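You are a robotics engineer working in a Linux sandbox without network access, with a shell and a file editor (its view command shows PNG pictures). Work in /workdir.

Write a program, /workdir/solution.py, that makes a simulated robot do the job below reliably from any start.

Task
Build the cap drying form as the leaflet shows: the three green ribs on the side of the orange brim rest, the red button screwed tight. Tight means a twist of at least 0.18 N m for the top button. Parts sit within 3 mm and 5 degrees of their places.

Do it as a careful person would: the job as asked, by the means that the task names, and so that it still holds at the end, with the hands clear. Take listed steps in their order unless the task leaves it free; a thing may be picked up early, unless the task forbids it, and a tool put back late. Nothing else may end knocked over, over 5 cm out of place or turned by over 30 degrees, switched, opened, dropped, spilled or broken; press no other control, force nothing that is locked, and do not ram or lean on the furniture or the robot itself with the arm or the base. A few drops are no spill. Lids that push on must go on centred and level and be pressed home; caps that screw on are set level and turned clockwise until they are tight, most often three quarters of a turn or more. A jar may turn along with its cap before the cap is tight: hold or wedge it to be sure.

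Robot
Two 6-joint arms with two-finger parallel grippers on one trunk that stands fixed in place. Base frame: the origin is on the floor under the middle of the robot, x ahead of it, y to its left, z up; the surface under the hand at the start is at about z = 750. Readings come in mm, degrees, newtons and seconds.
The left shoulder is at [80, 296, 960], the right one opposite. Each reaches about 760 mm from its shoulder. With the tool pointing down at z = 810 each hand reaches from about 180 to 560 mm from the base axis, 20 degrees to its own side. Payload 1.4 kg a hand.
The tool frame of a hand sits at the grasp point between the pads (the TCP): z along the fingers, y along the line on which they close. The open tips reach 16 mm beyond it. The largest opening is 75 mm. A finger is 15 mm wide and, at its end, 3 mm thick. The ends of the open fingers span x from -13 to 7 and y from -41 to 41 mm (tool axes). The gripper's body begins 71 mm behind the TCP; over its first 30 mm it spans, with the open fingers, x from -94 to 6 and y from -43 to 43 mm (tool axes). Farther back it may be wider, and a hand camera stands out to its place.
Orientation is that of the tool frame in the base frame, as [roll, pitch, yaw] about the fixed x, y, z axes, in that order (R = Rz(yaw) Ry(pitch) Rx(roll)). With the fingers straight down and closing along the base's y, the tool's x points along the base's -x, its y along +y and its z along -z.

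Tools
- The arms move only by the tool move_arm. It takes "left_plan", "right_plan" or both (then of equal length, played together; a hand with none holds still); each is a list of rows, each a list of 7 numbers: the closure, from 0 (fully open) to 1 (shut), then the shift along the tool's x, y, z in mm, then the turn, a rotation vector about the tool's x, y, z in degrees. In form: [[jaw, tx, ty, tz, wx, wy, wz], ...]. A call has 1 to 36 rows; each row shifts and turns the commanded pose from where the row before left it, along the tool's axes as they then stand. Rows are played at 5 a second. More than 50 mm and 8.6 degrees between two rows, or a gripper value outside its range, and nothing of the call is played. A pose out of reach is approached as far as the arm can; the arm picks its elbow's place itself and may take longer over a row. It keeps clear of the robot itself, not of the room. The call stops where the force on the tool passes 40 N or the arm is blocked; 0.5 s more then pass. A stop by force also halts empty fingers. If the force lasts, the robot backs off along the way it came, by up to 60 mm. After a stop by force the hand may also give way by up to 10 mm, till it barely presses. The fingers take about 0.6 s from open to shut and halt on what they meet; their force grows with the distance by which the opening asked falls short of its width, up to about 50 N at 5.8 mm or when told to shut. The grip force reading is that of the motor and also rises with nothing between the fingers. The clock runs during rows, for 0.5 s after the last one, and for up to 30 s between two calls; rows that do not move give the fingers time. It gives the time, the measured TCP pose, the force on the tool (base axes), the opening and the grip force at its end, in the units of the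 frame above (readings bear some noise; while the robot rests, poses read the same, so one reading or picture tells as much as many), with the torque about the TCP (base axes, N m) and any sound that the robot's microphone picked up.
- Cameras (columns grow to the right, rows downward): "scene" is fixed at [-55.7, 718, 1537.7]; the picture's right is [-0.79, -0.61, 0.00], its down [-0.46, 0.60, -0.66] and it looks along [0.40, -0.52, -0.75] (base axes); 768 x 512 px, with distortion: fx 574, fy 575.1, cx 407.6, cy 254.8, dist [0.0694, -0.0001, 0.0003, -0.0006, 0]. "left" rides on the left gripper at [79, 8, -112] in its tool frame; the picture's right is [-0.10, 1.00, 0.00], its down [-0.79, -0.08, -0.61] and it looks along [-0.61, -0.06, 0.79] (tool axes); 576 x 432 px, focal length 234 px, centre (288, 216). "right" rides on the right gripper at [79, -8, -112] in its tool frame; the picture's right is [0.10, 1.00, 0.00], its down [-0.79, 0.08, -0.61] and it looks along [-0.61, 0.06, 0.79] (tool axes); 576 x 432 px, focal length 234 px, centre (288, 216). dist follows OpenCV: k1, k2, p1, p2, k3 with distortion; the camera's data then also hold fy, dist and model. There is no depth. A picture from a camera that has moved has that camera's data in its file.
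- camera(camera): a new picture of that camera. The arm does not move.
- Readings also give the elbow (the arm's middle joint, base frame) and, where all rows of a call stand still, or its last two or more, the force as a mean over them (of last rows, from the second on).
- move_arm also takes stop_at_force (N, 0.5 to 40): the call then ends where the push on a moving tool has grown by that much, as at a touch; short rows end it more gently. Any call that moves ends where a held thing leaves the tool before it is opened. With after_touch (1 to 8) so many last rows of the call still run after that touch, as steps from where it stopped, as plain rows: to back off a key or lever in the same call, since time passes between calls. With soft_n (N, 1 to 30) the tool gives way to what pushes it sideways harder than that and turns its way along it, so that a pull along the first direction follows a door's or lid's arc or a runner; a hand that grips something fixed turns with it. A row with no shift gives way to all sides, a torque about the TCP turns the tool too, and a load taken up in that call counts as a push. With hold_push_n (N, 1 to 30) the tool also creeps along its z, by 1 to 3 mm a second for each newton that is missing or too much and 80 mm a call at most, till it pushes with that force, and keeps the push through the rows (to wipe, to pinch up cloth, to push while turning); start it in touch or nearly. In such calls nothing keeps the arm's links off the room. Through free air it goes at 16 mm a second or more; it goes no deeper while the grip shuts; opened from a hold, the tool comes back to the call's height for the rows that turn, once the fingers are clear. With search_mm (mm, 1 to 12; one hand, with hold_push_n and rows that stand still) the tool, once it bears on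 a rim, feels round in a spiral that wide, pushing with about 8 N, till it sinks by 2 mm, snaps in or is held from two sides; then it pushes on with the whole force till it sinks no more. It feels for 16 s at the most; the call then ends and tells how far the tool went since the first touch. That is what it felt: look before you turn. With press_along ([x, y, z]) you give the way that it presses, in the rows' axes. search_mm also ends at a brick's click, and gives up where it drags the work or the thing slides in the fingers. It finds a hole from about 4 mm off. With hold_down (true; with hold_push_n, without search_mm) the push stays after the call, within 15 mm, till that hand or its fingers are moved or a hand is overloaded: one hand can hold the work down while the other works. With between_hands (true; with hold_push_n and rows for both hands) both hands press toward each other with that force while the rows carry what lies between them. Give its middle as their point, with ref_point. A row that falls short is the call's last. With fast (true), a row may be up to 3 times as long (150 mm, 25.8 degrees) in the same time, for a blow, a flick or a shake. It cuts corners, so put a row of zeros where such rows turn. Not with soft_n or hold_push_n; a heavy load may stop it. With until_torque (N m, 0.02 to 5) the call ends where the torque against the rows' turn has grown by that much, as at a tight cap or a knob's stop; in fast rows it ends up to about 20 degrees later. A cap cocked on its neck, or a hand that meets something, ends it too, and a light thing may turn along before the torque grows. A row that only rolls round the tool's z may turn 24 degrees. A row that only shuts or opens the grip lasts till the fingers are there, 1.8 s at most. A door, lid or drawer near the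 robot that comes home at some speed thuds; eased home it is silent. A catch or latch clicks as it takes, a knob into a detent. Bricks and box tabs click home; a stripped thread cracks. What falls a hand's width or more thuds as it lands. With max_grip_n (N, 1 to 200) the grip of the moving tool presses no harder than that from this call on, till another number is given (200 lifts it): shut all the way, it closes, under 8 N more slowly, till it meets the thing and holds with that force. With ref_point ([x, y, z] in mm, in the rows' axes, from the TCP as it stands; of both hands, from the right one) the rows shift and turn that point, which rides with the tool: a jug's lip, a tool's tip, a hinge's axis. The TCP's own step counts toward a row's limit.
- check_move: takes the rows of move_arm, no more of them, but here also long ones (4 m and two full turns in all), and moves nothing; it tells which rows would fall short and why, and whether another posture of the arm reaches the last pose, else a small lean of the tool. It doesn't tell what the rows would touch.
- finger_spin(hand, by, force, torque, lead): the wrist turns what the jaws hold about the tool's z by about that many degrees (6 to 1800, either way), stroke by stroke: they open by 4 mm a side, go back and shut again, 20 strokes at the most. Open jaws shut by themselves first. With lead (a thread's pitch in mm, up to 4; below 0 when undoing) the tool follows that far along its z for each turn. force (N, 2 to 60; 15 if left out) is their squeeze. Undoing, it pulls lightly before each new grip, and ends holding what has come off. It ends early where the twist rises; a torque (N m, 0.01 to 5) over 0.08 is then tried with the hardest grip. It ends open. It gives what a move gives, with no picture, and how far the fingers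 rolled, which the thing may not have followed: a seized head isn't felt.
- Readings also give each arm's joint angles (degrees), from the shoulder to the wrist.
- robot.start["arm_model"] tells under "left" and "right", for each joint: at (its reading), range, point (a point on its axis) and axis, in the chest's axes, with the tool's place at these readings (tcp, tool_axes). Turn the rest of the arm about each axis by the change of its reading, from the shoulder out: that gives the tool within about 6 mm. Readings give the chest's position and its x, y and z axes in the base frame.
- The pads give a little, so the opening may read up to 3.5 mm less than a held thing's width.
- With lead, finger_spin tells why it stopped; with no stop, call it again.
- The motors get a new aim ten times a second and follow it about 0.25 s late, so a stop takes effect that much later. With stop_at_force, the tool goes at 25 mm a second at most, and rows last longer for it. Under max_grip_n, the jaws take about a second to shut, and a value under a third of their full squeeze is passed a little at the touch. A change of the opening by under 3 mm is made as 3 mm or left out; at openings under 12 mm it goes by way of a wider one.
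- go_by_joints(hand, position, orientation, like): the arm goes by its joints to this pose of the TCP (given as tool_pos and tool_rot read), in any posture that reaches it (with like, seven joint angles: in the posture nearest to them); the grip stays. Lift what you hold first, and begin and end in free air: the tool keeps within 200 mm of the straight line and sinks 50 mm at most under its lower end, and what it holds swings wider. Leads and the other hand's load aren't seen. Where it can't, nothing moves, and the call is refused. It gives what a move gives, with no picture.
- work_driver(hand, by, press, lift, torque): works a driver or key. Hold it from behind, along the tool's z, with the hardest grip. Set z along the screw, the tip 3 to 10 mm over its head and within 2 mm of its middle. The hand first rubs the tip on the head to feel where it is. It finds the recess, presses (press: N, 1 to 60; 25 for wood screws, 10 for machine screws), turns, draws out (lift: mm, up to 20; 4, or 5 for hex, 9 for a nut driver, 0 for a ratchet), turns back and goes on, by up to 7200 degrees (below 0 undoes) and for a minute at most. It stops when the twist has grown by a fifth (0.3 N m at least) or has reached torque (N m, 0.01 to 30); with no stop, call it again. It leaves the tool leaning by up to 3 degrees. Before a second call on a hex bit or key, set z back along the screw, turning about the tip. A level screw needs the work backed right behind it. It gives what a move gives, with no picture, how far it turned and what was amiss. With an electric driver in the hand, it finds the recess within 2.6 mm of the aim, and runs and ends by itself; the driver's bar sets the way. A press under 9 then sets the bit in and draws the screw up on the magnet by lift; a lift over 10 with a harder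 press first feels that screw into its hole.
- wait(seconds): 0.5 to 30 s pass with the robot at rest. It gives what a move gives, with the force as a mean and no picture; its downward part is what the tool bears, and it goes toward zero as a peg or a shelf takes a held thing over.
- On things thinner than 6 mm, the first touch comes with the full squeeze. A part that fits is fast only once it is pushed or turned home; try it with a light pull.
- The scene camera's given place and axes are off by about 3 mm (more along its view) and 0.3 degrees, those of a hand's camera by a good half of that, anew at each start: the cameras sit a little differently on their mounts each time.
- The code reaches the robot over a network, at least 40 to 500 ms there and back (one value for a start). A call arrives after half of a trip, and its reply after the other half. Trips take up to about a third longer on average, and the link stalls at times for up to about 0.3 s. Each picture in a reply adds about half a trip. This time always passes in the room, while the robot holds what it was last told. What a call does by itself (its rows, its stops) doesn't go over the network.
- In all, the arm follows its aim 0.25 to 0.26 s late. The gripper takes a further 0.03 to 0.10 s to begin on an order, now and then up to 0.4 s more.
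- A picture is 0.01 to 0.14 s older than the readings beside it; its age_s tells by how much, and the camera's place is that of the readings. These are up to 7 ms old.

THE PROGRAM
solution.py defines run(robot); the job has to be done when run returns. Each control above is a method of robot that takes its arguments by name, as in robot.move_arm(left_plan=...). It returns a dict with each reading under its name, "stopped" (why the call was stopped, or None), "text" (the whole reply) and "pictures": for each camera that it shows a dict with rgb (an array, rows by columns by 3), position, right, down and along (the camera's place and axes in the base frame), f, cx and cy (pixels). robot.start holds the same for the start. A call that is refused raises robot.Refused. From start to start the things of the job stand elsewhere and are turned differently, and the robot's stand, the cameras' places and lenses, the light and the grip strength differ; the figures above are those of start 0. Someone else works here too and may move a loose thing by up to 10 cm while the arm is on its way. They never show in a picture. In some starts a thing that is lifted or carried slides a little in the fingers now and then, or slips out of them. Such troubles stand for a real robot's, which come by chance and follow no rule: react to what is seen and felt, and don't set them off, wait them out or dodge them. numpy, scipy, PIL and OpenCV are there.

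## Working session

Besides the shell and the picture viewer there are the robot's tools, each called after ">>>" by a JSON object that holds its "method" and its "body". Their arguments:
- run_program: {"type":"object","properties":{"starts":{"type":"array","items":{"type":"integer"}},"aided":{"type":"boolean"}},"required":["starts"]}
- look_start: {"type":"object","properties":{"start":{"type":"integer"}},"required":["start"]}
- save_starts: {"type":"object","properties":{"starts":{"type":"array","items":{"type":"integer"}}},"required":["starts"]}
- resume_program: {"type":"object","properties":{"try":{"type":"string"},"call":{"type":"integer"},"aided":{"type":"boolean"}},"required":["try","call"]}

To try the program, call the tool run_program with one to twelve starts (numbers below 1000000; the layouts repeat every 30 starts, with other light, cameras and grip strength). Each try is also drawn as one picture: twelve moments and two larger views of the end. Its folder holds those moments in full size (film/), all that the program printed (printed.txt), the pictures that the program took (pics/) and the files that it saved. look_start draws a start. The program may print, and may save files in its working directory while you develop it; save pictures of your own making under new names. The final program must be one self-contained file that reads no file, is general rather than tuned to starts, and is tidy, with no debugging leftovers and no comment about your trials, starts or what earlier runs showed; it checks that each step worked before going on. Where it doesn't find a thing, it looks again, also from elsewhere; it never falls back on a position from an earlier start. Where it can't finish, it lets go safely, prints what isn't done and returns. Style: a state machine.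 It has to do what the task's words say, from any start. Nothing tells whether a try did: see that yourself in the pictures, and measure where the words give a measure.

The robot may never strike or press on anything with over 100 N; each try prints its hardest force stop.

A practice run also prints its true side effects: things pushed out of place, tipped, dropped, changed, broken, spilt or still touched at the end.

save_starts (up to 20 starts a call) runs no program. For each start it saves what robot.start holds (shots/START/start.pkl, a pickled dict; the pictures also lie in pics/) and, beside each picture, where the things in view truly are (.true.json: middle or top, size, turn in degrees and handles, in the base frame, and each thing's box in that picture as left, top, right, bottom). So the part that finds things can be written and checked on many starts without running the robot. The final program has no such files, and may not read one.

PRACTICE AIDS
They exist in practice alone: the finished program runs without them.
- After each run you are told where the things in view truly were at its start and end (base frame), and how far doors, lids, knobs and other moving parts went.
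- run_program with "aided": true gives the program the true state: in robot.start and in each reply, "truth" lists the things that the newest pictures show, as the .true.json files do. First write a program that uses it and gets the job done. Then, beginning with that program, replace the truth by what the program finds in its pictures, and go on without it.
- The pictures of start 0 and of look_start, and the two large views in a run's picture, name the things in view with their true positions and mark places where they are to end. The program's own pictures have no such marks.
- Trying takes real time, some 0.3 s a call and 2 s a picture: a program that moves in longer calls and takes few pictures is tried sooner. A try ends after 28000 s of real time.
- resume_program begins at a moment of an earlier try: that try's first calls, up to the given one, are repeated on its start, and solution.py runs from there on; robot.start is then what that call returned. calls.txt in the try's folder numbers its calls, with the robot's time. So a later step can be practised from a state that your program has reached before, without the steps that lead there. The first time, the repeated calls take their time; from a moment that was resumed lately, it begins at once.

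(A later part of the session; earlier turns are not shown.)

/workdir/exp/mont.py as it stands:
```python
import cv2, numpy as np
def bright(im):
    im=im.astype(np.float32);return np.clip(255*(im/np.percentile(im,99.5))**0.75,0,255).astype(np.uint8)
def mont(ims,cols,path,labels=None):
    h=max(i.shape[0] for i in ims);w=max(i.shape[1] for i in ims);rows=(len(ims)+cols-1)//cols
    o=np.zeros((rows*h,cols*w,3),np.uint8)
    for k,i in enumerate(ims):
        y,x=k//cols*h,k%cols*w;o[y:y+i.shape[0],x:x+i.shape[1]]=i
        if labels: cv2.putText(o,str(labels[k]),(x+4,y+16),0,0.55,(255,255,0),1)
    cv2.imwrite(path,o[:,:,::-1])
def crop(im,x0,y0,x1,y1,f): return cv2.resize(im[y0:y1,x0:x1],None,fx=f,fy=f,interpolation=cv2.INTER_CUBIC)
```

```bash
cd /workdir && cat src/20_shapes.py src/22_parts.py src/25_robot_body.py src/30_picture.py
```

```text
# ---------------------------------------------------------------- shapes

def circle(r, n=40):
    a = np.arange(n) * 2 * np.pi / n
    return r * np.c_[np.cos(a), np.sin(a)]


def rectangle(x0, x1, y0, y1):
    return np.array([[x0, y0], [x1, y0], [x1, y1], [x0, y1]], float)


def square(side):
    return rectangle(-side / 2, side / 2, -side / 2, side / 2)


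def at_height(outline, z):
    return np.c_[outline, np.full(len(outline), float(z))]


def slab(outline, z0, z1):
    return np.vstack([at_height(outline, z0), at_height(outline, z1)])


def box(x0, x1, y0, y1, z0, z1):
    return slab(rectangle(x0, x1, y0, y1), z0, z1)


def rod(r, z0, z1, n=16):
    return slab(circle(r, n), z0, z1)


def normalised(v):
    return v / np.maximum(np.linalg.norm(v, axis=-1, keepdims=True), 1e-9)


class Solid:
    """A convex body, kept as its planes."""

    def __init__(self, corners):
        hull = ConvexHull(corners)
        self.corners, self.facets = hull.points[hull.vertices], hull.points[hull.simplices]
        self.planes = np.unique(np.round(hull.equations, 5), axis=0)
        self.centre = (self.corners.min(0) + self.corners.max(0)) / 2
        self.radius = np.linalg.norm(self.corners - self.centre, axis=1).max()

    def hides(self, eye, points, grow):
        """Which points are hidden from the eye by this body, grown by so many millimetres."""
        ray = points - eye
        t = np.clip(ray @ (self.centre - eye) / (ray * ray).sum(1), 0, 1)
        out = np.linalg.norm(eye + t[:, None] * ray - self.centre, axis=1) < self.radius + max(grow, 0)
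        if out.any():
            start = self.planes[:, :3] @ eye + self.planes[:, 3] - grow
            rate = ray[out] @ self.planes[:, :3].T
            rate[np.abs(rate) < 1e-9] = 1e-9
            t = -start / rate
            out[out] = np.where(rate < 0, t, 0).max(1).clip(0) < np.where(rate > 0, t, 1).min(1).clip(None, 1)
        return out

    def cloud(self, step):
        """Points all over the surface, about a step apart."""
        points = [self.corners]
        for a, b, c in self.facets:
            n = int(max(map(np.linalg.norm, (b - a, c - a, c - b))) * 2 / step) + 1
            i, j = np.triu_indices(n + 1)
            points.append(a + np.outer(i, b - a) / n + np.outer(j - i, c - a) / n)
        points = np.vstack(points)
        return points[np.union1d(np.unique(points // step, axis=0, return_index=True)[1], range(len(self.corners)))]

    def distance(self, points):
        """A lower bound of the points' distances from the body; negative inside it."""
        return (points @ self.planes[:, :3].T + self.planes[:, 3]).max(1)


class Shape:
    """What a thing looks like (points on its edges) and what room it takes (convex solids)."""

    def __init__(self):
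        self.solids, self.rows = [], np.zeros((0, 16))

    def solid(self, corners):
        self.solids.append(Solid(corners))
        return self

    def loft(self, rings, paint, place=np.eye(4), hole=False, use=None, sides=True, creases=True, step=2.5):
        """Adds the edges of the surface through anticlockwise rings, listed from the bottom up."""
        rings = np.array([apply(place, ring) for ring in rings])
        ahead = np.roll(rings, -1, axis=1)
        walls = normalised(np.cross(ahead[:-1] - rings[:-1], rings[1:] - rings[:-1])) * (-1 if hole else 1)
        cap = np.tile(place[:3, 2], (1, rings.shape[1], 1))
        faces = np.concatenate([-cap, walls, cap])
        edges = [(rings[k], ahead[k], faces[k], faces[k + 1]) for k in (range(len(rings)) if use is None else use)]
        if sides:
            edges += [(rings[k], rings[k + 1], np.roll(walls[k], 1, axis=0), walls[k]) for k in range(len(walls))]
        rows = []
        for a, b, first, second in (edge for group in edges for edge in zip(*group)):
            length = np.linalg.norm(b - a)
            n = int(length / step + 0.61) or 1
            sharp = creases and first @ second < 0.8
            for t in (np.arange(n) + 0.5) / n:
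                rows.append(np.r_[a + t * (b - a), (b - a) / length, first, second, sharp, hole,
                                  PAINTS.index(paint), length / n])
        return self.extend(rows)

    def prism(self, outline, z0, z1, paint, **options):
        return self.loft([at_height(outline, z0), at_height(outline, z1)], paint, **options)

    def lathe(self, profile, paint, n=40, **options):
        return self.loft([at_height(circle(r, n), z) for r, z in profile], paint, **options)

    def include(self, other, place):
        """Adds all of another shape."""
        for solid in other.solids:
            self.solid(apply(place, solid.corners))
        turned = (vectors @ place[:3, :3].T for vectors in (other.along, other.first, other.second))
        return self.extend(np.hstack([apply(place, other.points), *turned, other.rows[:, 12:]]))

    def extend(self, rows):
        rows = self.rows = np.vstack([self.rows, rows])
        self.points, self.along, self.first, self.second = (rows[:, k:k + 3] for k in (0, 3, 6, 9))
        self.sharp, self.hole = rows[:, 12] > 0, rows[:, 13] > 0
        self.paint, self.length = rows[:, 14].astype(int), rows[:, 15]
        return self


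# ---------------------------------------------------------------- the kit

# Lowest tone, highest tone and softness of each paint, relative to the table's colour; and how far (pixels)
# its outline seems to lie outside the true one.
PAINT_TABLE = {
    'wood': ([-0.8, 0.07, -0.52], [0.25, 0.25, -0.22], [0.25, 0.05, 0.06], -0.18),
    'slate': ([-1.3, -0.17, -0.09], [-0.42, -0.04, 0.06], [0.1, 0.04, 0.05], -0.18),
    'metal': ([-9, -9, -9], [9, 9, 9], [1, 1, 1], -0.18),
    'black': ([-3, -0.12, -0.2], [-0.9, 0.1, 0.05], [0.15, 0.08, 0.1], -0.18),
    'orange': ([-1.3, 0.4, -1.5], [0.2, 0.85, -0.5], [0.3, 0.07, 0.1], -0.18),
    'blue': ([-1.5, -0.7, 0.2], [0.1, -0.15, 0.7], [0.3, 0.08, 0.06], -0.18),
    'white': ([0.18, -0.07, -0.17], [1.5, 0.04, -0.03], [0.07, 0.04, 0.04], 0.0),
    'green': ([-1.7, -0.8, -0.8], [0.0, -0.22, -0.25], [0.3, 0.06, 0.08], -0.18),
    'yellow': ([-1.5, 0.0, -1.9], [0.2, 0.24, -0.72], [0.3, 0.06, 0.1], 0.0),
    'red': ([-1.5, 0.7, -0.35], [0.1, 1.5, 0.1], [0.3, 0.12, 0.08], -0.18)}
PAINTS = list(PAINT_TABLE)
PAINT_RANGE = np.array([entry[:3] for entry in PAINT_TABLE.values()])
PAINT_BIAS = np.array([entry[3] for entry in PAINT_TABLE.values()])

TABLE_Z, BOARD_Z = 750.0, 758.0
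SHOULDER, STUD_TOP = 209.2, 227.2
PLATE_THICKNESS, TAB_LENGTH, TAB_MIDDLE = 12.0, 11.5, 66.0
UPRIGHT = rx(90)

# Height of each stacked part's underside over the table.
SEAT_HEIGHT = {'sleeve': 16.0, 'brim': 66.0, 'collar': 88.0, 'plate': 104.0, 'disc': SHOULDER,
               'button': SHOULDER + 10}
RIBS = ['green 1', 'green 2', 'green 3', 'yellow 1', 'yellow 2', 'yellow 3', 'yellow 4', 'yellow 5']
HOLDERS = [tr((-50 if k < 4 else 50) - 52.5, 45 * (k % 4) - 142.5, 21) for k in range(8)]


def eased(side, corner):
    a, b = side / 2, side / 2 - corner
    return np.array([[a, -b], [a, b], [b, a], [-b, a], [-a, b], [-a, -b], [-b, -a], [b, -a]])


def foot_shape():
    shape = Shape().lathe([(75, 1.8), (75, 12.7), (72, 16)], 'slate', n=96, creases=False, step=5)
    shape.prism(eased(12, 0.2), 16, SHOULDER, 'metal', use=[1], creases=False)
    shape.lathe([(3.8, SHOULDER), (3.8, STUD_TOP - 2), (2.8, STUD_TOP)], 'metal', n=24, use=[2], creases=False)
    shape.solid(rod(73, 0, 15.5, 24)).solid(box(-5.7, 5.7, -5.7, 5.7, 16, SHOULDER))
    return shape.solid(rod(3.5, SHOULDER, STUD_TOP - 0.5, 8))


def ring_shape(radius, height, bore, paint):
    shape = Shape().lathe([(radius, 0), (radius, height)], paint, creases=False).solid(rod(radius, 0, height))
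    return shape.lathe([(bore, 0), (bore, height)], paint, n=20, hole=True, sides=False, creases=False)


def button_shape():
    return Shape().lathe([(13.8, 0), (13.8, 14.3), (9.1, 17.5)], 'red', creases=False).solid(rod(13.3, 0, 15.5))


def plate_shape():
    shape = Shape().lathe([(89, 0), (89, PLATE_THICKNESS)], 'white', n=120, step=5, creases=False)
    for k in range(8):
        shape.prism(rectangle(50.2, 81.8, -3.12, 3.12), 0, PLATE_THICKNESS, 'white', place=rz(45 * k), hole=True,
                    sides=False, use=[1])
    shape.prism(square(12.3), 0, 36, 'white', hole=True, sides=False, use=[1])
    shape.prism(eased(29.2, 0.8), PLATE_THICKNESS, 36, 'white', use=[1], creases=False)
    return shape.solid(rod(89, 0, PLATE_THICKNESS, 32)).solid(box(-14.3, 14.3, -14.3, 14.3, PLATE_THICKNESS, 36))


def brim_shape():
    blade = np.array([[14, -13.7], [125.1, -55.9], [138.4, -55.9], [138.4, 55.9], [125.1, 55.9], [14, 13.7]])
    across = np.linspace(1, -1, 13)
    lip, on_edge = np.vstack([[[-55.9, 0], [55.9, 0]], np.c_[55.9 * across, 32.3 - 16.4 * across ** 2]]), rz(90) @ UPRIGHT
    shape = Shape().prism(eased(29.4, 0.8), 0, 21.6, 'orange', creases=False)
    shape.prism(square(12.3), 0, 21.6, 'orange', hole=True, sides=False, use=[1])
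    shape.prism(blade, 0, 3.7, 'orange', creases=False, step=4)
    shape.prism(lip, 132.7, 138.4, 'orange', place=on_edge, creases=False, step=4)
    shape.solid(box(-14.7, 14.7, -14.7, 14.7, 0, 21.6)).solid(slab(blade, 0, 3.7))
    return shape.solid(apply(on_edge, slab(lip, 132.7, 138.4)))


def rib_shape(paint, fullness):
    rays = circle(1, 60)[:16].clip(0)
    arc = rays / (rays ** fullness).sum(1)[:, None] ** (1 / fullness) * [69.6, 92.5] + [17.4, 0]
    profile = np.vstack([arc, [[17.4, 65.9], [39.9, 0]]])
    tab = rectangle(TAB_MIDDLE - 15, TAB_MIDDLE + 15, -TAB_LENGTH, 0)
    shape = Shape().prism(profile, -2.95, 2.95, paint, place=UPRIGHT, creases=False)
    shape.prism(tab, -2.8, 2.8, paint, place=UPRIGHT, creases=False)
    return shape.solid(apply(UPRIGHT, slab(profile, -2.95, 2.95))).solid(apply(UPRIGHT, slab(tab + [0, 0.5], -2.7, 2.7)))


def board_shape():
    outline = rectangle(-99.7, 99.7, -162.3, 162.3)
    shape = Shape().prism(outline, 0, 8, 'wood', creases=False, step=8).solid(slab(outline, 0, 8))
    for holder in HOLDERS:
        shape.solid(apply(holder, box(TAB_MIDDLE - 29, TAB_MIDDLE + 27, -8, 8, -13, 0)))
    return shape


SHAPES = {'foot': foot_shape(), 'sleeve': ring_shape(13.9, 49.5, 9.6, 'black'), 'brim': brim_shape(),
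          'collar': ring_shape(16, 15.5, 9.4, 'blue'), 'plate': plate_shape(), 'green': rib_shape('green', 2.98),
          'yellow': rib_shape('yellow', 2.19), 'disc': ring_shape(25.9, 9.6, 4.7, 'white'), 'button': button_shape(),
          'board': board_shape()}


def kind(name):
    return name.split()[0]


def shape_of(name):
    return SHAPES[kind(name)]


def finger_solids(side):
    tip = [[7, 0, 16], [-5, 0, 16], [7, 3, 16], [-5, 3, 16], [-44, 0, -35], [-44, 0, -68], [8, 0, -68],
           [-44, 15, -35], [-44, 22, -68], [8, 24, -68], [8, 24, -58]]
    heel = [[x, y, z] for x, z in ((-44, -35), (-44, -68), (-96, -56), (-96, -68)) for y in (0, 15 if z > -40 else 21)]
    return [Solid(np.array(corners) * [1., side, 1]) for corners in (tip, heel)]


FINGERS = {side: finger_solids(side) for side in (1, -1)}
PALM = [Solid(box(-96, 8, -46, 46, -90, -61)), Solid(rod(31, -200, -90, 12) + [-44, 0, 0]),
        Solid(box(-96, -70, -18, 18, -120, -90))]
CAMERA = [Solid(apply(tr(88, 0, -124) @ ry(-37.6), box(-15, 15, -15, 15, -15, 15))),
          Solid(box(-16, 85, -6, 6, -132, -118))]
LINKS = [(1, Solid(box(-32, 32, -36, 36, -30, 290))),
         (2, Solid(np.vstack([box(-40, 50, -40, 40, -30, 90), box(200, 280, -32, 32, 25, 95)]))),
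         (3, Solid(box(-35, 85, -32, 32, -105, 25)))]
SHELF = Solid(box(-200, 135, -400, 400, 0, 875))


def hand_solids(hand, width):
    """(place in the tool's frame, solid) of the fingers, the palm and the camera."""
    return ([(tr(0, side * width / 2, 0), solid) for side in FINGERS for solid in FINGERS[side]]
            + [(np.eye(4), solid) for solid in PALM] + [(tr(0, 8 * SIDE[hand], 0), solid) for solid in CAMERA])

# ---------------------------------------------------------------- pictures

def tone(rgb):
    """Log brightness, redness and blueness of colours that are given relative to the table's."""
    r, g, b = np.moveaxis(np.log(np.maximum(rgb, 0) + 0.045), -1, 0)
    return np.stack([(r + g + b) / 3, r - g, b - g], -1)


def likeness(tones, low, high, soft):
    """How well tones lie in a paint's range: 1 inside, falling off outside."""
    off = np.maximum(np.maximum(low - tones, tones - high), 0) / soft
    return np.exp(-0.5 * (off * off).sum(-1))


def doubled(normal):
    return np.c_[normal[:, 0] ** 2 - normal[:, 1] ** 2, 2 * normal[:, 0] * normal[:, 1]]


def grid(reach, step):
    steps = np.arange(-(reach // step), reach // step + 1) * step
    return np.stack(np.meshgrid(steps, steps), -1).reshape(-1, 2)


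class Picture:
    def __init__(self, name, data):
        self.name = name
        self.raw = np.asarray(data['rgb'], np.float32)
        self.size = np.array(self.raw.shape[1::-1])
        self.focal = np.array([data['f'], data.get('fy', data['f'])], float)
        self.centre = np.array([data['cx'], data['cy']], float) - 0.5
        self.dist = np.asarray(data.get('dist', np.zeros(5)), float)
        u, _, v = np.linalg.svd(np.array([data['right'], data['down'], data['along']], float).T)
        self.given = tr(data['position'])
        self.given[:3, :3] = u @ v

    def balance(self, table_colour):
        self.rgb = cv2.GaussianBlur(self.raw, (0, 0), 0.5) / np.float32(table_colour)
        self.tones, self.masks = tone(cv2.GaussianBlur(self.rgb, (0, 0), 0.7)), {}
        dy, dx = np.gradient(self.tones, axis=(0, 1))
        xx, yy, xy = (cv2.GaussianBlur((a * b).sum(-1), (0, 0), 1.0) for a, b in ((dx, dx), (dy, dy), (dx, dy)))
        self.grain = np.dstack([xx - yy, 2 * xy]) / (xx + yy + 0.02 ** 2)[..., None]

    def project(self, X):
        """Pixels of points in the camera's frame."""
        p = X[..., :2] / np.maximum(X[..., 2:], 1.0)
        if self.dist.any():
            k1, k2, p1, p2, k3 = self.dist
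            x, y = p[..., 0], p[..., 1]
            r = np.minimum(x * x + y * y, 2.0)
            gain = 1 + r * (k1 + r * (k2 + r * k3))
            p = np.stack([x * gain + 2 * p1 * x * y + p2 * (r + 2 * x * x),
                          y * gain + p1 * (r + 2 * y * y) + 2 * p2 * x * y], -1)
        return p * self.focal + self.centre

    def ray(self, pixel):
        p = (np.asarray(pixel, float) - self.centre) / self.focal
        if self.dist.any():
            p = cv2.undistortPoints(p.reshape(1, 1, 2), np.eye(3), self.dist).ravel()
        return np.r_[p, 1.0]

    def inside(self, pixels, margin=4):
        return ((pixels >= margin) & (pixels < self.size - margin)).all(-1)

    def sample(self, image, pixels):
        flat = np.float32(pixels).reshape(len(pixels), -1, 2)
        out = cv2.remap(image, flat, None, cv2.INTER_LINEAR, borderMode=cv2.BORDER_REPLICATE)
        return out.reshape(pixels.shape[:-1] + image.shape[2:])

    def mask(self, paint):
        if paint not in self.masks:
            self.masks[paint] = np.float32(likeness(self.tones, *np.float32(PAINT_RANGE[paint])))
        return self.masks[paint]

    def blobs(self, paints, joining):
        """(centre, area) of the patches that have one of these paints, with narrow gaps between them closed."""
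        mask = cv2.morphologyEx(np.uint8(np.max([self.mask(paint) for paint in paints], 0) > 0.4), cv2.MORPH_OPEN,
                                np.ones((3, 3), np.uint8))
        mask = cv2.morphologyEx(mask, cv2.MORPH_CLOSE, np.ones((joining, joining), np.uint8))
        _, _, stats, centres = cv2.connectedComponentsWithStats(mask)
        return list(zip(centres[1:], stats[1:, cv2.CC_STAT_AREA]))

    def cues(self, paint, blur):
        """Per pixel: the edges' direction (as a doubled angle) and the slope of the paint's mask."""
        if (paint, blur) not in self.masks:
            slopes = np.gradient(cv2.GaussianBlur(self.mask(paint), (0, 0), blur))[::-1]
            grain = self.grain if blur < 2 else 1.3 * cv2.GaussianBlur(self.grain, (0, 0), blur / 2)
            self.masks[paint, blur] = np.dstack([grain, *((2.5 * blur + 1) * slope for slope in slopes)])
        return self.masks[paint, blur]

    def rate_shifts(self, edges, warp, shifts, blur):
        """How well the edge points fit the picture when displaced by the warp and each of the shifts."""
        pick, total = np.arange(len(edges.index))[::len(edges.index) // 100 + 1], 0
        for paint in np.unique(edges.paint[pick]):
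            some = pick[edges.paint[pick] == paint]
            cues = self.sample(self.cues(paint, blur), (edges.pixel + warp)[some, None] + shifts)
            direction = np.einsum('ijk,ik->ij', cues[..., :2], doubled(edges.normal[some])).clip(0) ** 2
            colour = np.einsum('ijk,ik->ij', cues[..., 2:], -edges.normal[some] * edges.bounding[some, None])
            total = total + (direction + 0.6 * colour.clip(-0.3, 0.8)).sum(0)
        return total / len(pick)

    def best_shifts(self, edges, reach, warps, count):
        """The displacements of the edge points, each a shift plus one of the warps, that fit the picture best."""
        shifts = grid(reach, 2.0)
        nearness = 1 - 0.2 * (shifts ** 2).sum(1) / reach ** 2
        scores, found = np.array([self.rate_shifts(edges, warp, shifts, 1.2) * nearness for warp in warps]), []
        top = scores.max()
        while len(found) < count and scores.max() >= 0.8 * top > 0:
            w, k = np.unravel_index(scores.argmax(), scores.shape)
            found.append(warps[w] + shifts[k])
            scores[:, np.linalg.norm(shifts - shifts[k], axis=1) < 5] = -1
        return found

    def measure(self, edges, shift, spread):
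        """For each model edge point: the offset along its normal of the likeliest edge, and how good that is."""
        count = int(min(2.5 * spread, 8) * 2) + 5
        offsets = np.arange(-count, count + 1) / 2
        across = (edges.pixel + shift)[:, None] + edges.normal[:, None] * offsets[:, None]
        lengthwise = (edges.normal[:, ::-1] * [1, -1])[:, None, None] * np.array([-1., 0, 1])[:, None]
        colours = self.sample(self.rgb, across[:, :, None] + lengthwise).mean(2)
        change = colours[:, 2:] - colours[:, :-2]
        grey = change.mean(-1)
        size = np.sqrt(grey ** 2 + 3 * ((change - grey[..., None]) ** 2).mean(-1))
        before, here, after = size[:, 2:-4], size[:, 3:-3], size[:, 4:-2]
        direction = np.einsum('ijk,ik->ij', self.sample(self.grain, across[:, 4:-4]), doubled(edges.normal))
        low, high, soft = np.moveaxis(PAINT_RANGE[edges.paint][:, :, None], 1, 0)
        own, beyond = (likeness(tone(side), low, high, soft) for side in (colours[:, :-8], colours[:, 8:]))
        coloured = (edges.bounding & (edges.paint != PAINTS.index('metal')))[:, None]
        quality = (np.clip(1.4 * direction - 0.2, 0, 1) * ((here >= before) & (here > after))
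                   * np.where(coloured, (0.4 + 0.6 * own) * (1 - 0.5 * beyond), 0.7))
        offsets = offsets[4:-4]
        strength = np.sqrt(here / (here.max(1, keepdims=True) + 1e-6))
        best = (quality * strength * np.exp(-0.5 * (offsets / spread) ** 2)).argmax(1)
        rows = np.arange(len(best))
        a, b, c = before[rows, best], here[rows, best], after[rows, best]
        fine = np.clip(0.25 * (a - c) / np.minimum(a - 2 * b + c, -1e-6), -0.3, 0.3)
        offset = offsets[best] + fine + (edges.normal * shift).sum(1) - PAINT_BIAS[edges.paint] * edges.bounding
        return offset, quality[rows, best] * (strength[rows, best] > 0.3)
```

```bash
cd /workdir && cat exp/tail.py exp/x1.py exp/lg.py exp/mo.py exp/ld.py; ls runs exp
```

```text
# ======================= development tail
import os, pickle, sys, time, traceback
np.set_printoptions(precision=2, suppress=True, linewidth=200)
cv2.setNumThreads(1)
class Proxy:
    def __init__(s, robot, n=0): s._r, s.n, s.clock, s.start, s.Refused, s.truth = robot, n, 0, robot.start, robot.Refused, None
    def __getattr__(s, k):
        f = getattr(s._r, k)
        def g(**a):
            try: r = f(**a)
            except s.Refused as e: log('REFUSED', k, e); raise
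            s.n += 1; s.clock = r.get('clock', s.clock); s.truth = r.get('truth', s.truth)
            t = r['text']
            if k not in ('camera', 'move_arm') or r.get('stopped') or any(w in t for w in ('sound', 'heard', 'thud', 'click', 'crack', 'reach')) or 'search_mm' in a or 'until_torque' in a:
                log('  TEXT', k, r.get('stopped'), ' | '.join(l for l in t.split('\n') if not l.startswith(('left_', 'right_', 'chest', 'clock')))[:400])
            return r
        return g
LOG = open('log.txt', 'w'); MOVES = open('moves.pkl', 'wb'); R = None; J = None
def log(*a): print(f'{R.n:4d} {R.clock:5.0f}', *a, file=LOG, flush=True)
def rel():
    m, w = J.move, J.world
    if m is None or w.parent.get(m.name) not in SIDE: return ''
    return f" rel{to_vec(inv(w.pose(m.parent) @ m.seat) @ w.pose(m.name))}"
def who():
    f, out = sys._getframe(2), []
    while f and len(out) < 2:
        if f.f_code.co_name in ('g', 'run'): break
        if f.f_code.co_name not in ('guide', 'send', 'travel_to', 'look', '<lambda>'): out.append(f.f_code.co_name)
        f = f.f_back
    return '<'.join(out)
_send = Arm.send
def send(s, aims, **o):
    a0, q0, aims = s.aim.copy(), s.joints.copy(), list(aims)
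    r = _send(s, aims, **o)
    pickle.dump(dict(n=R.n, hand=s.hand, who=who(), a0=a0, q0=q0, aims=np.array(aims), q=s.joints, stop=r, F=s.reply[s.hand + '_force'], M=s.reply[s.hand + '_torque'], held=[n for n in s.world.parent if s.world.parent[n] == s.hand], w=s.world.width[s.hand]), MOVES); MOVES.flush()
    log(f"{s.hand[0]} {who()} n{len(aims)} tcp{s.pose[:3, 3].round(0)} lag{s.aim - s.joints - s.bias} F{np.array(s.reply[s.hand + '_force'])} w{s.world.width[s.hand]}" + rel(), r or '')
    return r
Arm.send = send
def overlay(w, pic, names):
    raw = pic.raw; im = np.clip(255 * (raw / np.percentile(raw, 99.5)) ** 0.75, 0, 255).astype(np.uint8); f = 2
    im = cv2.resize(im, None, fx=f, fy=f, interpolation=cv2.INTER_CUBIC); C = w.camera(pic)[0]; oc = w.occluders()
    for n in names:
        if n not in w.parent: continue
        e = w.edges(w.shape[n], w.pose(n), pic, C, oc)
        if len(e.index) == 0: continue
        off, q = pic.measure(e, np.zeros(2), 1.0)
        for p, o, qq in zip(e.pixel, off, q):
            cv2.circle(im, tuple(np.int32(((p + .5) * f - .5) * 8)), 7, (0, 255, 0) if abs(o) < .8 and qq > .2 else (255, 0, 0), -1, cv2.LINE_AA, 3)
    os.makedirs('ov', exist_ok=True); cv2.imwrite(f'ov/{R.n:04d}.jpg', im[:, :, ::-1], [cv2.IMWRITE_JPEG_QUALITY, 88])
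def wdump(w):
    d = {k: v for k, v in vars(w).items() if k != 'shape'}
    d['shape'] = {n: next((k for k, v in SHAPES.items() if v is sh), 'RACK') for n, sh in w.shape.items()}
    return d
_update = Eyes.update
def update(s, pic, names):
    os.makedirs('w', exist_ok=True)
    pickle.dump(dict(world=wdump(s.world), names=list(names), cam=pic.name, raw=cv2.imencode('.png', np.uint8(pic.raw))[1], given=pic.given, focal=pic.focal, centre=pic.centre, dist=pic.dist,
                     table=np.median(np.vstack(s.table_samples[pic.name] + [np.full((1, 3), 90.)]), 0), truth=R.truth), open(f'w/{R.n:04d}.pkl', 'wb'))
    fits = _update(s, pic, names); overlay(s.world, pic, names)
    log(f"see {pic.name[0]} {who()}", ' '.join(f"{n}:{f.score:.2f}/{f.surprise:.1f}/{f.count}" if f else n + ':-' for n, f in fits.items()) + rel(), f"doubt {J.misfit(s.world):.2f}" if rel() else '')
    return fits
Eyes.update = update
_search = Eyes.search
def search(s, pic, name, *a, **k):
    f = _search(s, pic, name, *a, **k)
    if f: log('  found', name, f'{f.score:.2f}', s.world.pose(name)[:3, 3].round(0), round(yaw(s.world.pose(name)))); overlay(s.world, pic, list(s.world.parent))
    return f
Eyes.search = search
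SKIP = ('robot', 'world', 'eyes', 'arms', 'lenses')
def plain(v): return ('Move', tuple(v)) if isinstance(v, Move) else v
def dump(job, state):
    os.makedirs('st', exist_ok=True)
    pickle.dump(dict(world=wdump(job.world), state=state, table=dict(job.eyes.table_samples), job={k: plain(v) for k, v in vars(job).items() if k not in SKIP and k not in STATES},
                     arms={h: {k: v for k, v in vars(a).items() if k not in ('robot', 'world', 'reply')} for h, a in job.arms.items()},
                     lenses={h: {k: v for k, v in vars(p).items() if k != 'raw'} for h, p in job.lenses.items()}, reply={k: v for k, v in job.arms['left'].reply.items() if k != 'pictures'}), open(f'st/{R.n:04d}.pkl', 'wb'))
def wload(d):
    w = World.__new__(World); vars(w).update(d); w.shape = {n: RACK if k == 'RACK' else SHAPES[k] for n, k in d['shape'].items()}; return w
def restore(robot, d):
    job = Job.__new__(Job); job.robot = robot; job.world = wload(d['world']); job.eyes = Eyes(robot, job.world); job.eyes.table_samples.update(d['table'])
    job.arms = {h: Arm(robot, job.world, h) for h in SIDE}; job.lenses = {}
    for h in SIDE:
        vars(job.arms[h]).update(d['arms'][h]); job.arms[h].reply = d['reply']; p = job.lenses[h] = Picture.__new__(Picture); vars(p).update(d['lenses'][h])
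    for k, v in JOB_DEFAULTS().items(): setattr(job, k, v)
    for k, v in d['job'].items(): setattr(job, k, Move(*v[1]) if isinstance(v, tuple) and v[:1] == ('Move',) else v)
    return job
def JOB_DEFAULTS(): return {}
def watch(job, name):
    f = getattr(job, name)
    def g():
        dump(job, name); m = job.move
        log('=== STATE', name, '' if m is None else f"{m.name} {m.hand} tilt{math.degrees(math.acos(-m.grasp[2, 2])):.0f} lift{m.lift:.0f} slot{m.slot} cost{m.cost:.1f}", f'cpu{time.process_time():.0f}')
        if STOP(job, name): raise SystemExit
        try: return f()
        except Trouble as e: log('TROUBLE', e); print(R.n, name, 'trouble:', e); raise
    g.__name__ = name; setattr(job, name, g)
STATES = 'begin survey place_foot plan pick carry align insert lower release verify tighten finish recover set_down inspect give_up'.split()
RESUME = None; FIRST = None
def STOP(job, name): return False
def run(robot):
    global R, J
    R = Proxy(robot, int(RESUME[-8:-4]) if RESUME else 0)
    if RESUME: d = pickle.loads(RESUME_DATA); J = restore(R, d)
    else: J = Job(R)
    for n in STATES:
        if hasattr(J, n): watch(J, n)
    try: J.run(getattr(J, FIRST or (d['state'] if RESUME else 'begin')))
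    except SystemExit: print('stopped by dev')
    except Exception as e:
        log(traceback.format_exc()); print('EXC', repr(e)[:200])
    log('END'); print('end at call', R.n, 'clock', R.clock, f'cpu {time.process_time():.0f}')
def tighten(self):
    world, move = self.world, self.move
    arm = self.arms[move.hand]; hand = move.hand
    self.look(OTHER[hand], 'button', 'foot')
    self.arms[OTHER[hand]].park()
    arm.jaws(0, max_grip_n=25)
    room = empty_room(world, hand, 40, ['button'])
    def about(a, T): F = world.pose('foot'); return F @ rz(a) @ inv(F) @ T
    def span(T, s):
        a = 0
        while abs(a) < 130 and strain(room, tr(0, 0, 8) @ about(a + 5 * s, T)) < math.inf: a += 5 * s
        return a
    total = 0
    for stroke in range(9):
        T = arm.pose; end = span(T, -1); log('stroke', end)
        a = 0
        while a > end:
            b = max(a - 30, end); h = arm.pose[2, 3] - T[2, 3]
            stop = arm.send(arm.aims_for([world.reading_for(hand, tr(0, 0, h - 3) @ about(x, T)) for x in np.linspace(a, b, 7)[1:]], False), until_torque=0.25)
            now = wrap(yaw(arm.pose @ rz(90)) - yaw(T @ rz(90)))
            r = arm.reply; M = np.array(r[hand + '_torque']) + np.cross((arm.pose[:3, 3] - world.pose('foot')[:3, 3]) / 1000, r[hand + '_force'])
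            log(f'   turned {total + now:.0f} lag {now - b:.1f} h {self.height():.1f} M {M}', stop); a = b
            if stop: break
        total += now
        self.look(hand, 'button', 'foot', 'plate')
        if stop:
            self.stops = getattr(self, 'stops', 0) + 1
            if self.stops > 1: break
        arm.jaws(42); world.rebase('button', None)
        T = arm.pose; back = span(T, 1)
        arm.guide([world.reading_for(hand, about(x, T)) for x in np.linspace(0, back, back // 6 + 2)[1:]], take_up=False)
        self.look(hand, 'button', 'foot', 'plate')
        B = world.pose('foot') @ tr(0, 0, world.pose('button')[2, 3] - TABLE_Z)
        G = B @ rz(yaw(inv(B) @ arm.pose @ rz(90)) - yaw(move.grasp @ rz(90))) @ move.grasp
        arm.creep(G, tries=2)
        arm.jaws(0); world.rebase('button', hand)
    arm.jaws(45); world.rebase('button', None); self.withdraw(arm); self.look(hand, 'button', 'disc'); arm.park()
Job.tighten = tighten
import sys,re
run,a,b=sys.argv[1],int(sys.argv[2]),int(sys.argv[3]);pat=sys.argv[4] if len(sys.argv)>4 else ''
import glob
for l in open(glob.glob(f'/workdir/runs/*{run}/log.txt')[0]):
    m=re.match(r'\s*(\d+)\s+(\d+) (.*)',l)
    if not m:
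        if not pat: print(l.rstrip()[:150])
        continue
    if a<=int(m[1])<=b and re.search(pat,l):
        t=re.sub(r'\s+',' ',m[3]);t=re.sub(r'<(run|[a-z_]*exec|<module>|main|_[a-z_]*)\b\S*','',t).replace('[ ','[').replace(' ]',']')
        t=re.sub(r'tcp\[(-?\d+)\. (-?\d+)\. (-?\d+)\.\]',r'@\1,\2,\3',t)
        if 'L' not in sys.argv[5:]: t=re.sub(r' lag\[[^\]]*\]','',t)
        t=re.sub(r'-?\d+\.\d\d+(?=[ \]])',lambda x:f'{float(x[0]):.1f}',t) if 'L' not in sys.argv[5:] and 'see' not in t else t
        print(m[1],t[:230])
import sys,glob,cv2;sys.path.insert(0,'/workdir/exp')
from mont import *
# mo.py run scale x0,y0,x1,y1|- cols calls...
run,f,box,cols=sys.argv[1],float(sys.argv[2]),sys.argv[3],int(sys.argv[4]);d=glob.glob(f'/workdir/runs/*{run}')[0];ims=[]
for c in sys.argv[5:]:
    im=cv2.imread(f'{d}/ov/{int(c):04d}.jpg')[:,:,::-1]
    if box!='-': x0,y0,x1,y1=map(int,box.split(','));im=im[2*y0:2*y1,2*x0:2*x1]
    ims.append(cv2.resize(im,None,fx=f/2,fy=f/2,interpolation=cv2.INTER_AREA))
mont(ims,cols,'/workdir/v/m.png',sys.argv[5:])
# loads src + dev tail helpers
import sys,os,json,pickle,time,glob
sys.path.insert(0,'/workdir/exp')
from mont import *
for f in sorted(glob.glob('/workdir/src/*.py')): exec(compile(open(f).read(),f,'exec'))
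_t=open('/workdir/exp/tail.py').read()
exec(_t[_t.index('def wdump'):_t.index('_update = ')]);exec(_t[_t.index('def wload'):_t.index('def watch')])
exec(open('/workdir/exp/dev.py').read())
np.set_printoptions(precision=2,suppress=True,linewidth=200);cv2.setNumThreads(1)
class Dummy: start={}
def job_at(path):
    d=pickle.load(open(path,'rb'));return restore(Dummy,d)
def pic_at(path):
    d=pickle.load(open(path,'rb'));p=Picture.__new__(Picture);p.name=d['cam'];p.raw=np.float32(cv2.imdecode(d['raw'],1));p.size=np.array(p.raw.shape[1::-1])
    for k in('given','focal','centre','dist'): setattr(p,k,d[k])
    p.balance(d['table']);return wload(d['world']),p,d
def all_truth(s):
    out=[]
    for c in ('scene','left','right'):
        for t in json.load(open(f'/workdir/shots/{s%30}/pics/000_{c}.true.json'))['things']:
            if not any(u['name']==t['name'] and np.linalg.norm(np.subtract(u['centre'],t['centre']))<3 for u in out): out.append(t)
    return out
def moves_of(d):
    out=[]
    with open(d+'/moves.pkl','rb') as f:
        while True:
            try: out.append(pickle.load(f))
            except Exception: return out
def cutout(w,p,n,r=40,f=4,names=None):
    im=draw(w,p,names or [n],f);c=p.project(apply(inv(w.camera(p)[0])@w.pose(n),w.shape[n].points.mean(0)));x,y=np.int32(np.clip(c,r,p.size-r)*f)
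    return im[y-r*f:y+r*f,x-r*f:x+r*f]
exp:
G.json
arm.py
arm2.py
armdata.pkl
ba.py
base.py
bf.py
cal1.pkl
cal1.py
cv.py
dev.py
e1.py
e2.py
e3.py
e4.py
fake.py
geo.py
gr.py
lay.py
ld.py
lg.py
mo.py
mont.py
ov.py
rect.py
smoke.py
t1.py
t2.py
t3.py
t4.py
t5.py
t6.py
t7.py
t8.py
tail.py
truth.py
x1.py

runs:
003_start1
004_start1
005_start1
006_start4
007_start1
007_start2
007_start3
007_start7
008_start1
008_start4
009_start1
009_start12
009_start22
009_start9
010_start0
010_start1
010_start13
010_start5
011_start0
011_start1
011_start13
012_start0
012_start12
012_start13
012_start5
012_start7
012_start8
```

View /workdir/start0/pics/000_scene.png

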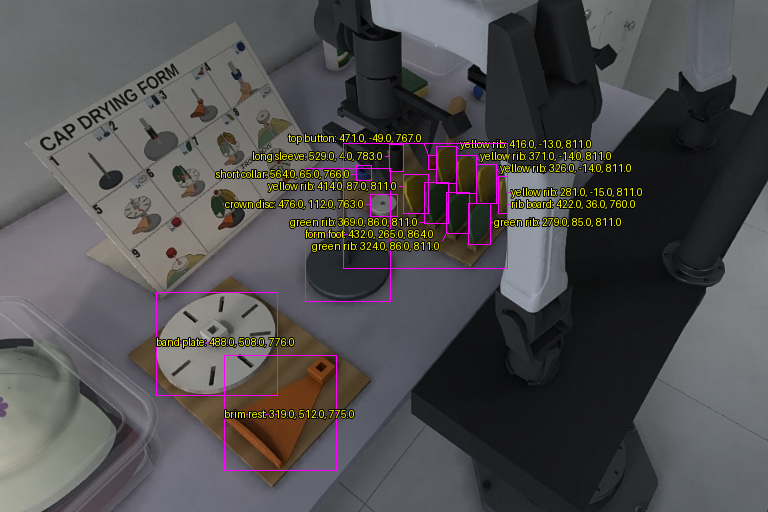

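```bash
cd /workdir && ls runs/012_start7 runs/012_start7/st | head -100 | tr '\n' ' '; grep -n "STATE" runs/012_start7/log.txt | tail -12; tail -25 runs/012_start7/log.txt | cut -c1-220
```

```text
runs/012_start7: calls.txt film film.png log.txt moves.pkl ov pics printed.txt solution.py st w  runs/012_start7/st: 0000.pkl 0006.pkl 0030.pkl 0048.pkl 0059.pkl 0061.pkl 0078.pkl 0079.pkl 0084.pkl 0089.pkl 0100.pkl 0102.pkl 0119.pkl 0120.pkl 0124.pkl 0129.pkl 0141.pkl 0144.pkl 0161.pkl 0162.pkl 0165.pkl 0170.pkl 0182.pkl 0184.pkl 0201.pkl 0202.pkl 0206.pkl 0211.pkl 0223.pkl 0225.pkl 0236.pkl 0237.pkl 0238.pkl 0243.pkl 0255.pkl 0257.pkl 0268.pkl 0269.pkl 0270.pkl 0275.pkl 0286.pkl 0288.pkl 0300.pkl 0303.pkl 0304.pkl 0310.pkl 0322.pkl 0325.pkl 0331.pkl 0332.pkl 0333.pkl 0337.pkl 0349.pkl 0352.pkl 0363.pkl 0364.pkl 0365.pkl 0370.pkl 0382.pkl 0384.pkl 0395.pkl 0396.pkl 0397.pkl 0402.pkl 0414.pkl 0416.pkl 0427.pkl 490: 370   755 === STATE plan yellow 4 right tilt20 lift0 slot3 cost13.8 cpu49
491: 370   755 === STATE pick yellow 4 left tilt30 lift0 slot2 cost7.9 cpu49
504: 382   782 === STATE carry yellow 4 left tilt30 lift0 slot2 cost7.9 cpu49
507: 384   786 === STATE align yellow 4 left tilt30 lift0 slot2 cost7.9 cpu50
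519: 395   802 === STATE insert yellow 4 left tilt30 lift0 slot2 cost7.9 cpu51
521: 396   805 === STATE lower yellow 4 left tilt30 lift0 slot2 cost7.9 cpu51
523: 397   807 === STATE release yellow 4 left tilt30 lift0 slot2 cost7.9 cpu51
529: 402   818 === STATE plan yellow 4 left tilt30 lift0 slot2 cost7.9 cpu52
530: 402   818 === STATE pick yellow 5 right tilt20 lift0 slot4 cost14.1 cpu52
543: 414   846 === STATE carry yellow 5 right tilt20 lift0 slot4 cost14.1 cpu53
546: 416   854 === STATE align yellow 5 right tilt20 lift0 slot4 cost14.1 cpu53
558: 427   869 === STATE insert yellow 5 right tilt20 lift0 slot4 cost14.1 cpu54
 425   869 r nudge<hover n2 tcp[299.  44. 946.] lag[-0.15 -0.73  0.38 -0.36  0.3   0.38] F[-0.3  0.8 -0.3] w5.0 rel[-0.28  0.9  14.31  0.02  0.04 -0.39] 
 426   869 see r hover<align yellow 5:0.90/0.2/79 plate:0.86/1.1/235 rel[-0.35  0.78 14.36 -0.01  0.05 -0.38] doubt 0.21
 427   869 see l hover<align yellow 5:0.68/0.4/85 plate:0.71/0.4/104 rel[-0.37  0.78 14.34 -0.02  0.08 -0.38] doubt 0.19
 427   869 === STATE insert yellow 5 right tilt20 lift0 slot4 cost14.1 cpu54
 428   873 r slide<insert n4 tcp[301.  45. 940.] lag[-0.22  0.69  1.3  -1.12  0.37  0.18] F[0.2 0.9 3.4] w5.0 rel[-2.63  1.86  8.65  0.01  0.46 -0.68] 
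 429   876 r insert n12 tcp[301.  45. 940.] lag[-0.28  0.81  0.23  0.4  -0.54 -0.4 ] F[-0.5 -0.4  2.6] w5.0 rel[-2.99  1.1   9.04 -0.01  0.73 -0.11] 
 430   879 r insert n12 tcp[301.  44. 939.] lag[-0.41  0.87  0.08  0.58 -0.65 -0.35] F[-1.8 -2.1  0. ] w5.0 rel[-2.89  1.46  8.81  0.1   0.83 -0.02] 
 431   883 r insert n12 tcp[301.  45. 939.] lag[-0.39  0.88  0.04  0.8  -0.51 -0.36] F[-0.7  0.1  2.5] w5.0 rel[-3.45  0.97  9.04 -0.05  1.01  0.1 ] 
 432   886 r insert n12 tcp[301.  44. 940.] lag[-0.45  1.07 -0.15  0.96 -0.35 -0.41] F[-1.6 -0.7  2. ] w5.0 rel[-3.12  0.93  9.62 -0.23  1.15  0.11] 
 433   890 r insert n12 tcp[302.  44. 939.] lag[-0.48  0.95 -0.07  1.06 -0.48 -0.43] F[-0.4 -1.5  2. ] w5.0 rel[-3.59  2.11  9.32 -0.12  1.22  0.07] 
 433   890 TROUBLE the yellow 5 does not go on
 433   890 Traceback (most recent call last):
  File "solution.py", line 2023, in run
    try: J.run(getattr(J, FIRST or (d['state'] if RESUME else 'begin')))
         ~~~~~^^^^^^^^^^^^^^^^^^^^^^^^^^^^^^^^^^^^^^^^^^^^^^^^^^^^^^^^^^
  File "solution.py", line 1609, in run
    state = state()
  File "solution.py", line 2010, in g
    try: return f()
                ~^^
  File "solution.py", line 1886, in insert
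    raise Trouble(f'the {move.name} does not go on')
<run_path>.Trouble: the yellow 5 does not go on

 433   890 END
```

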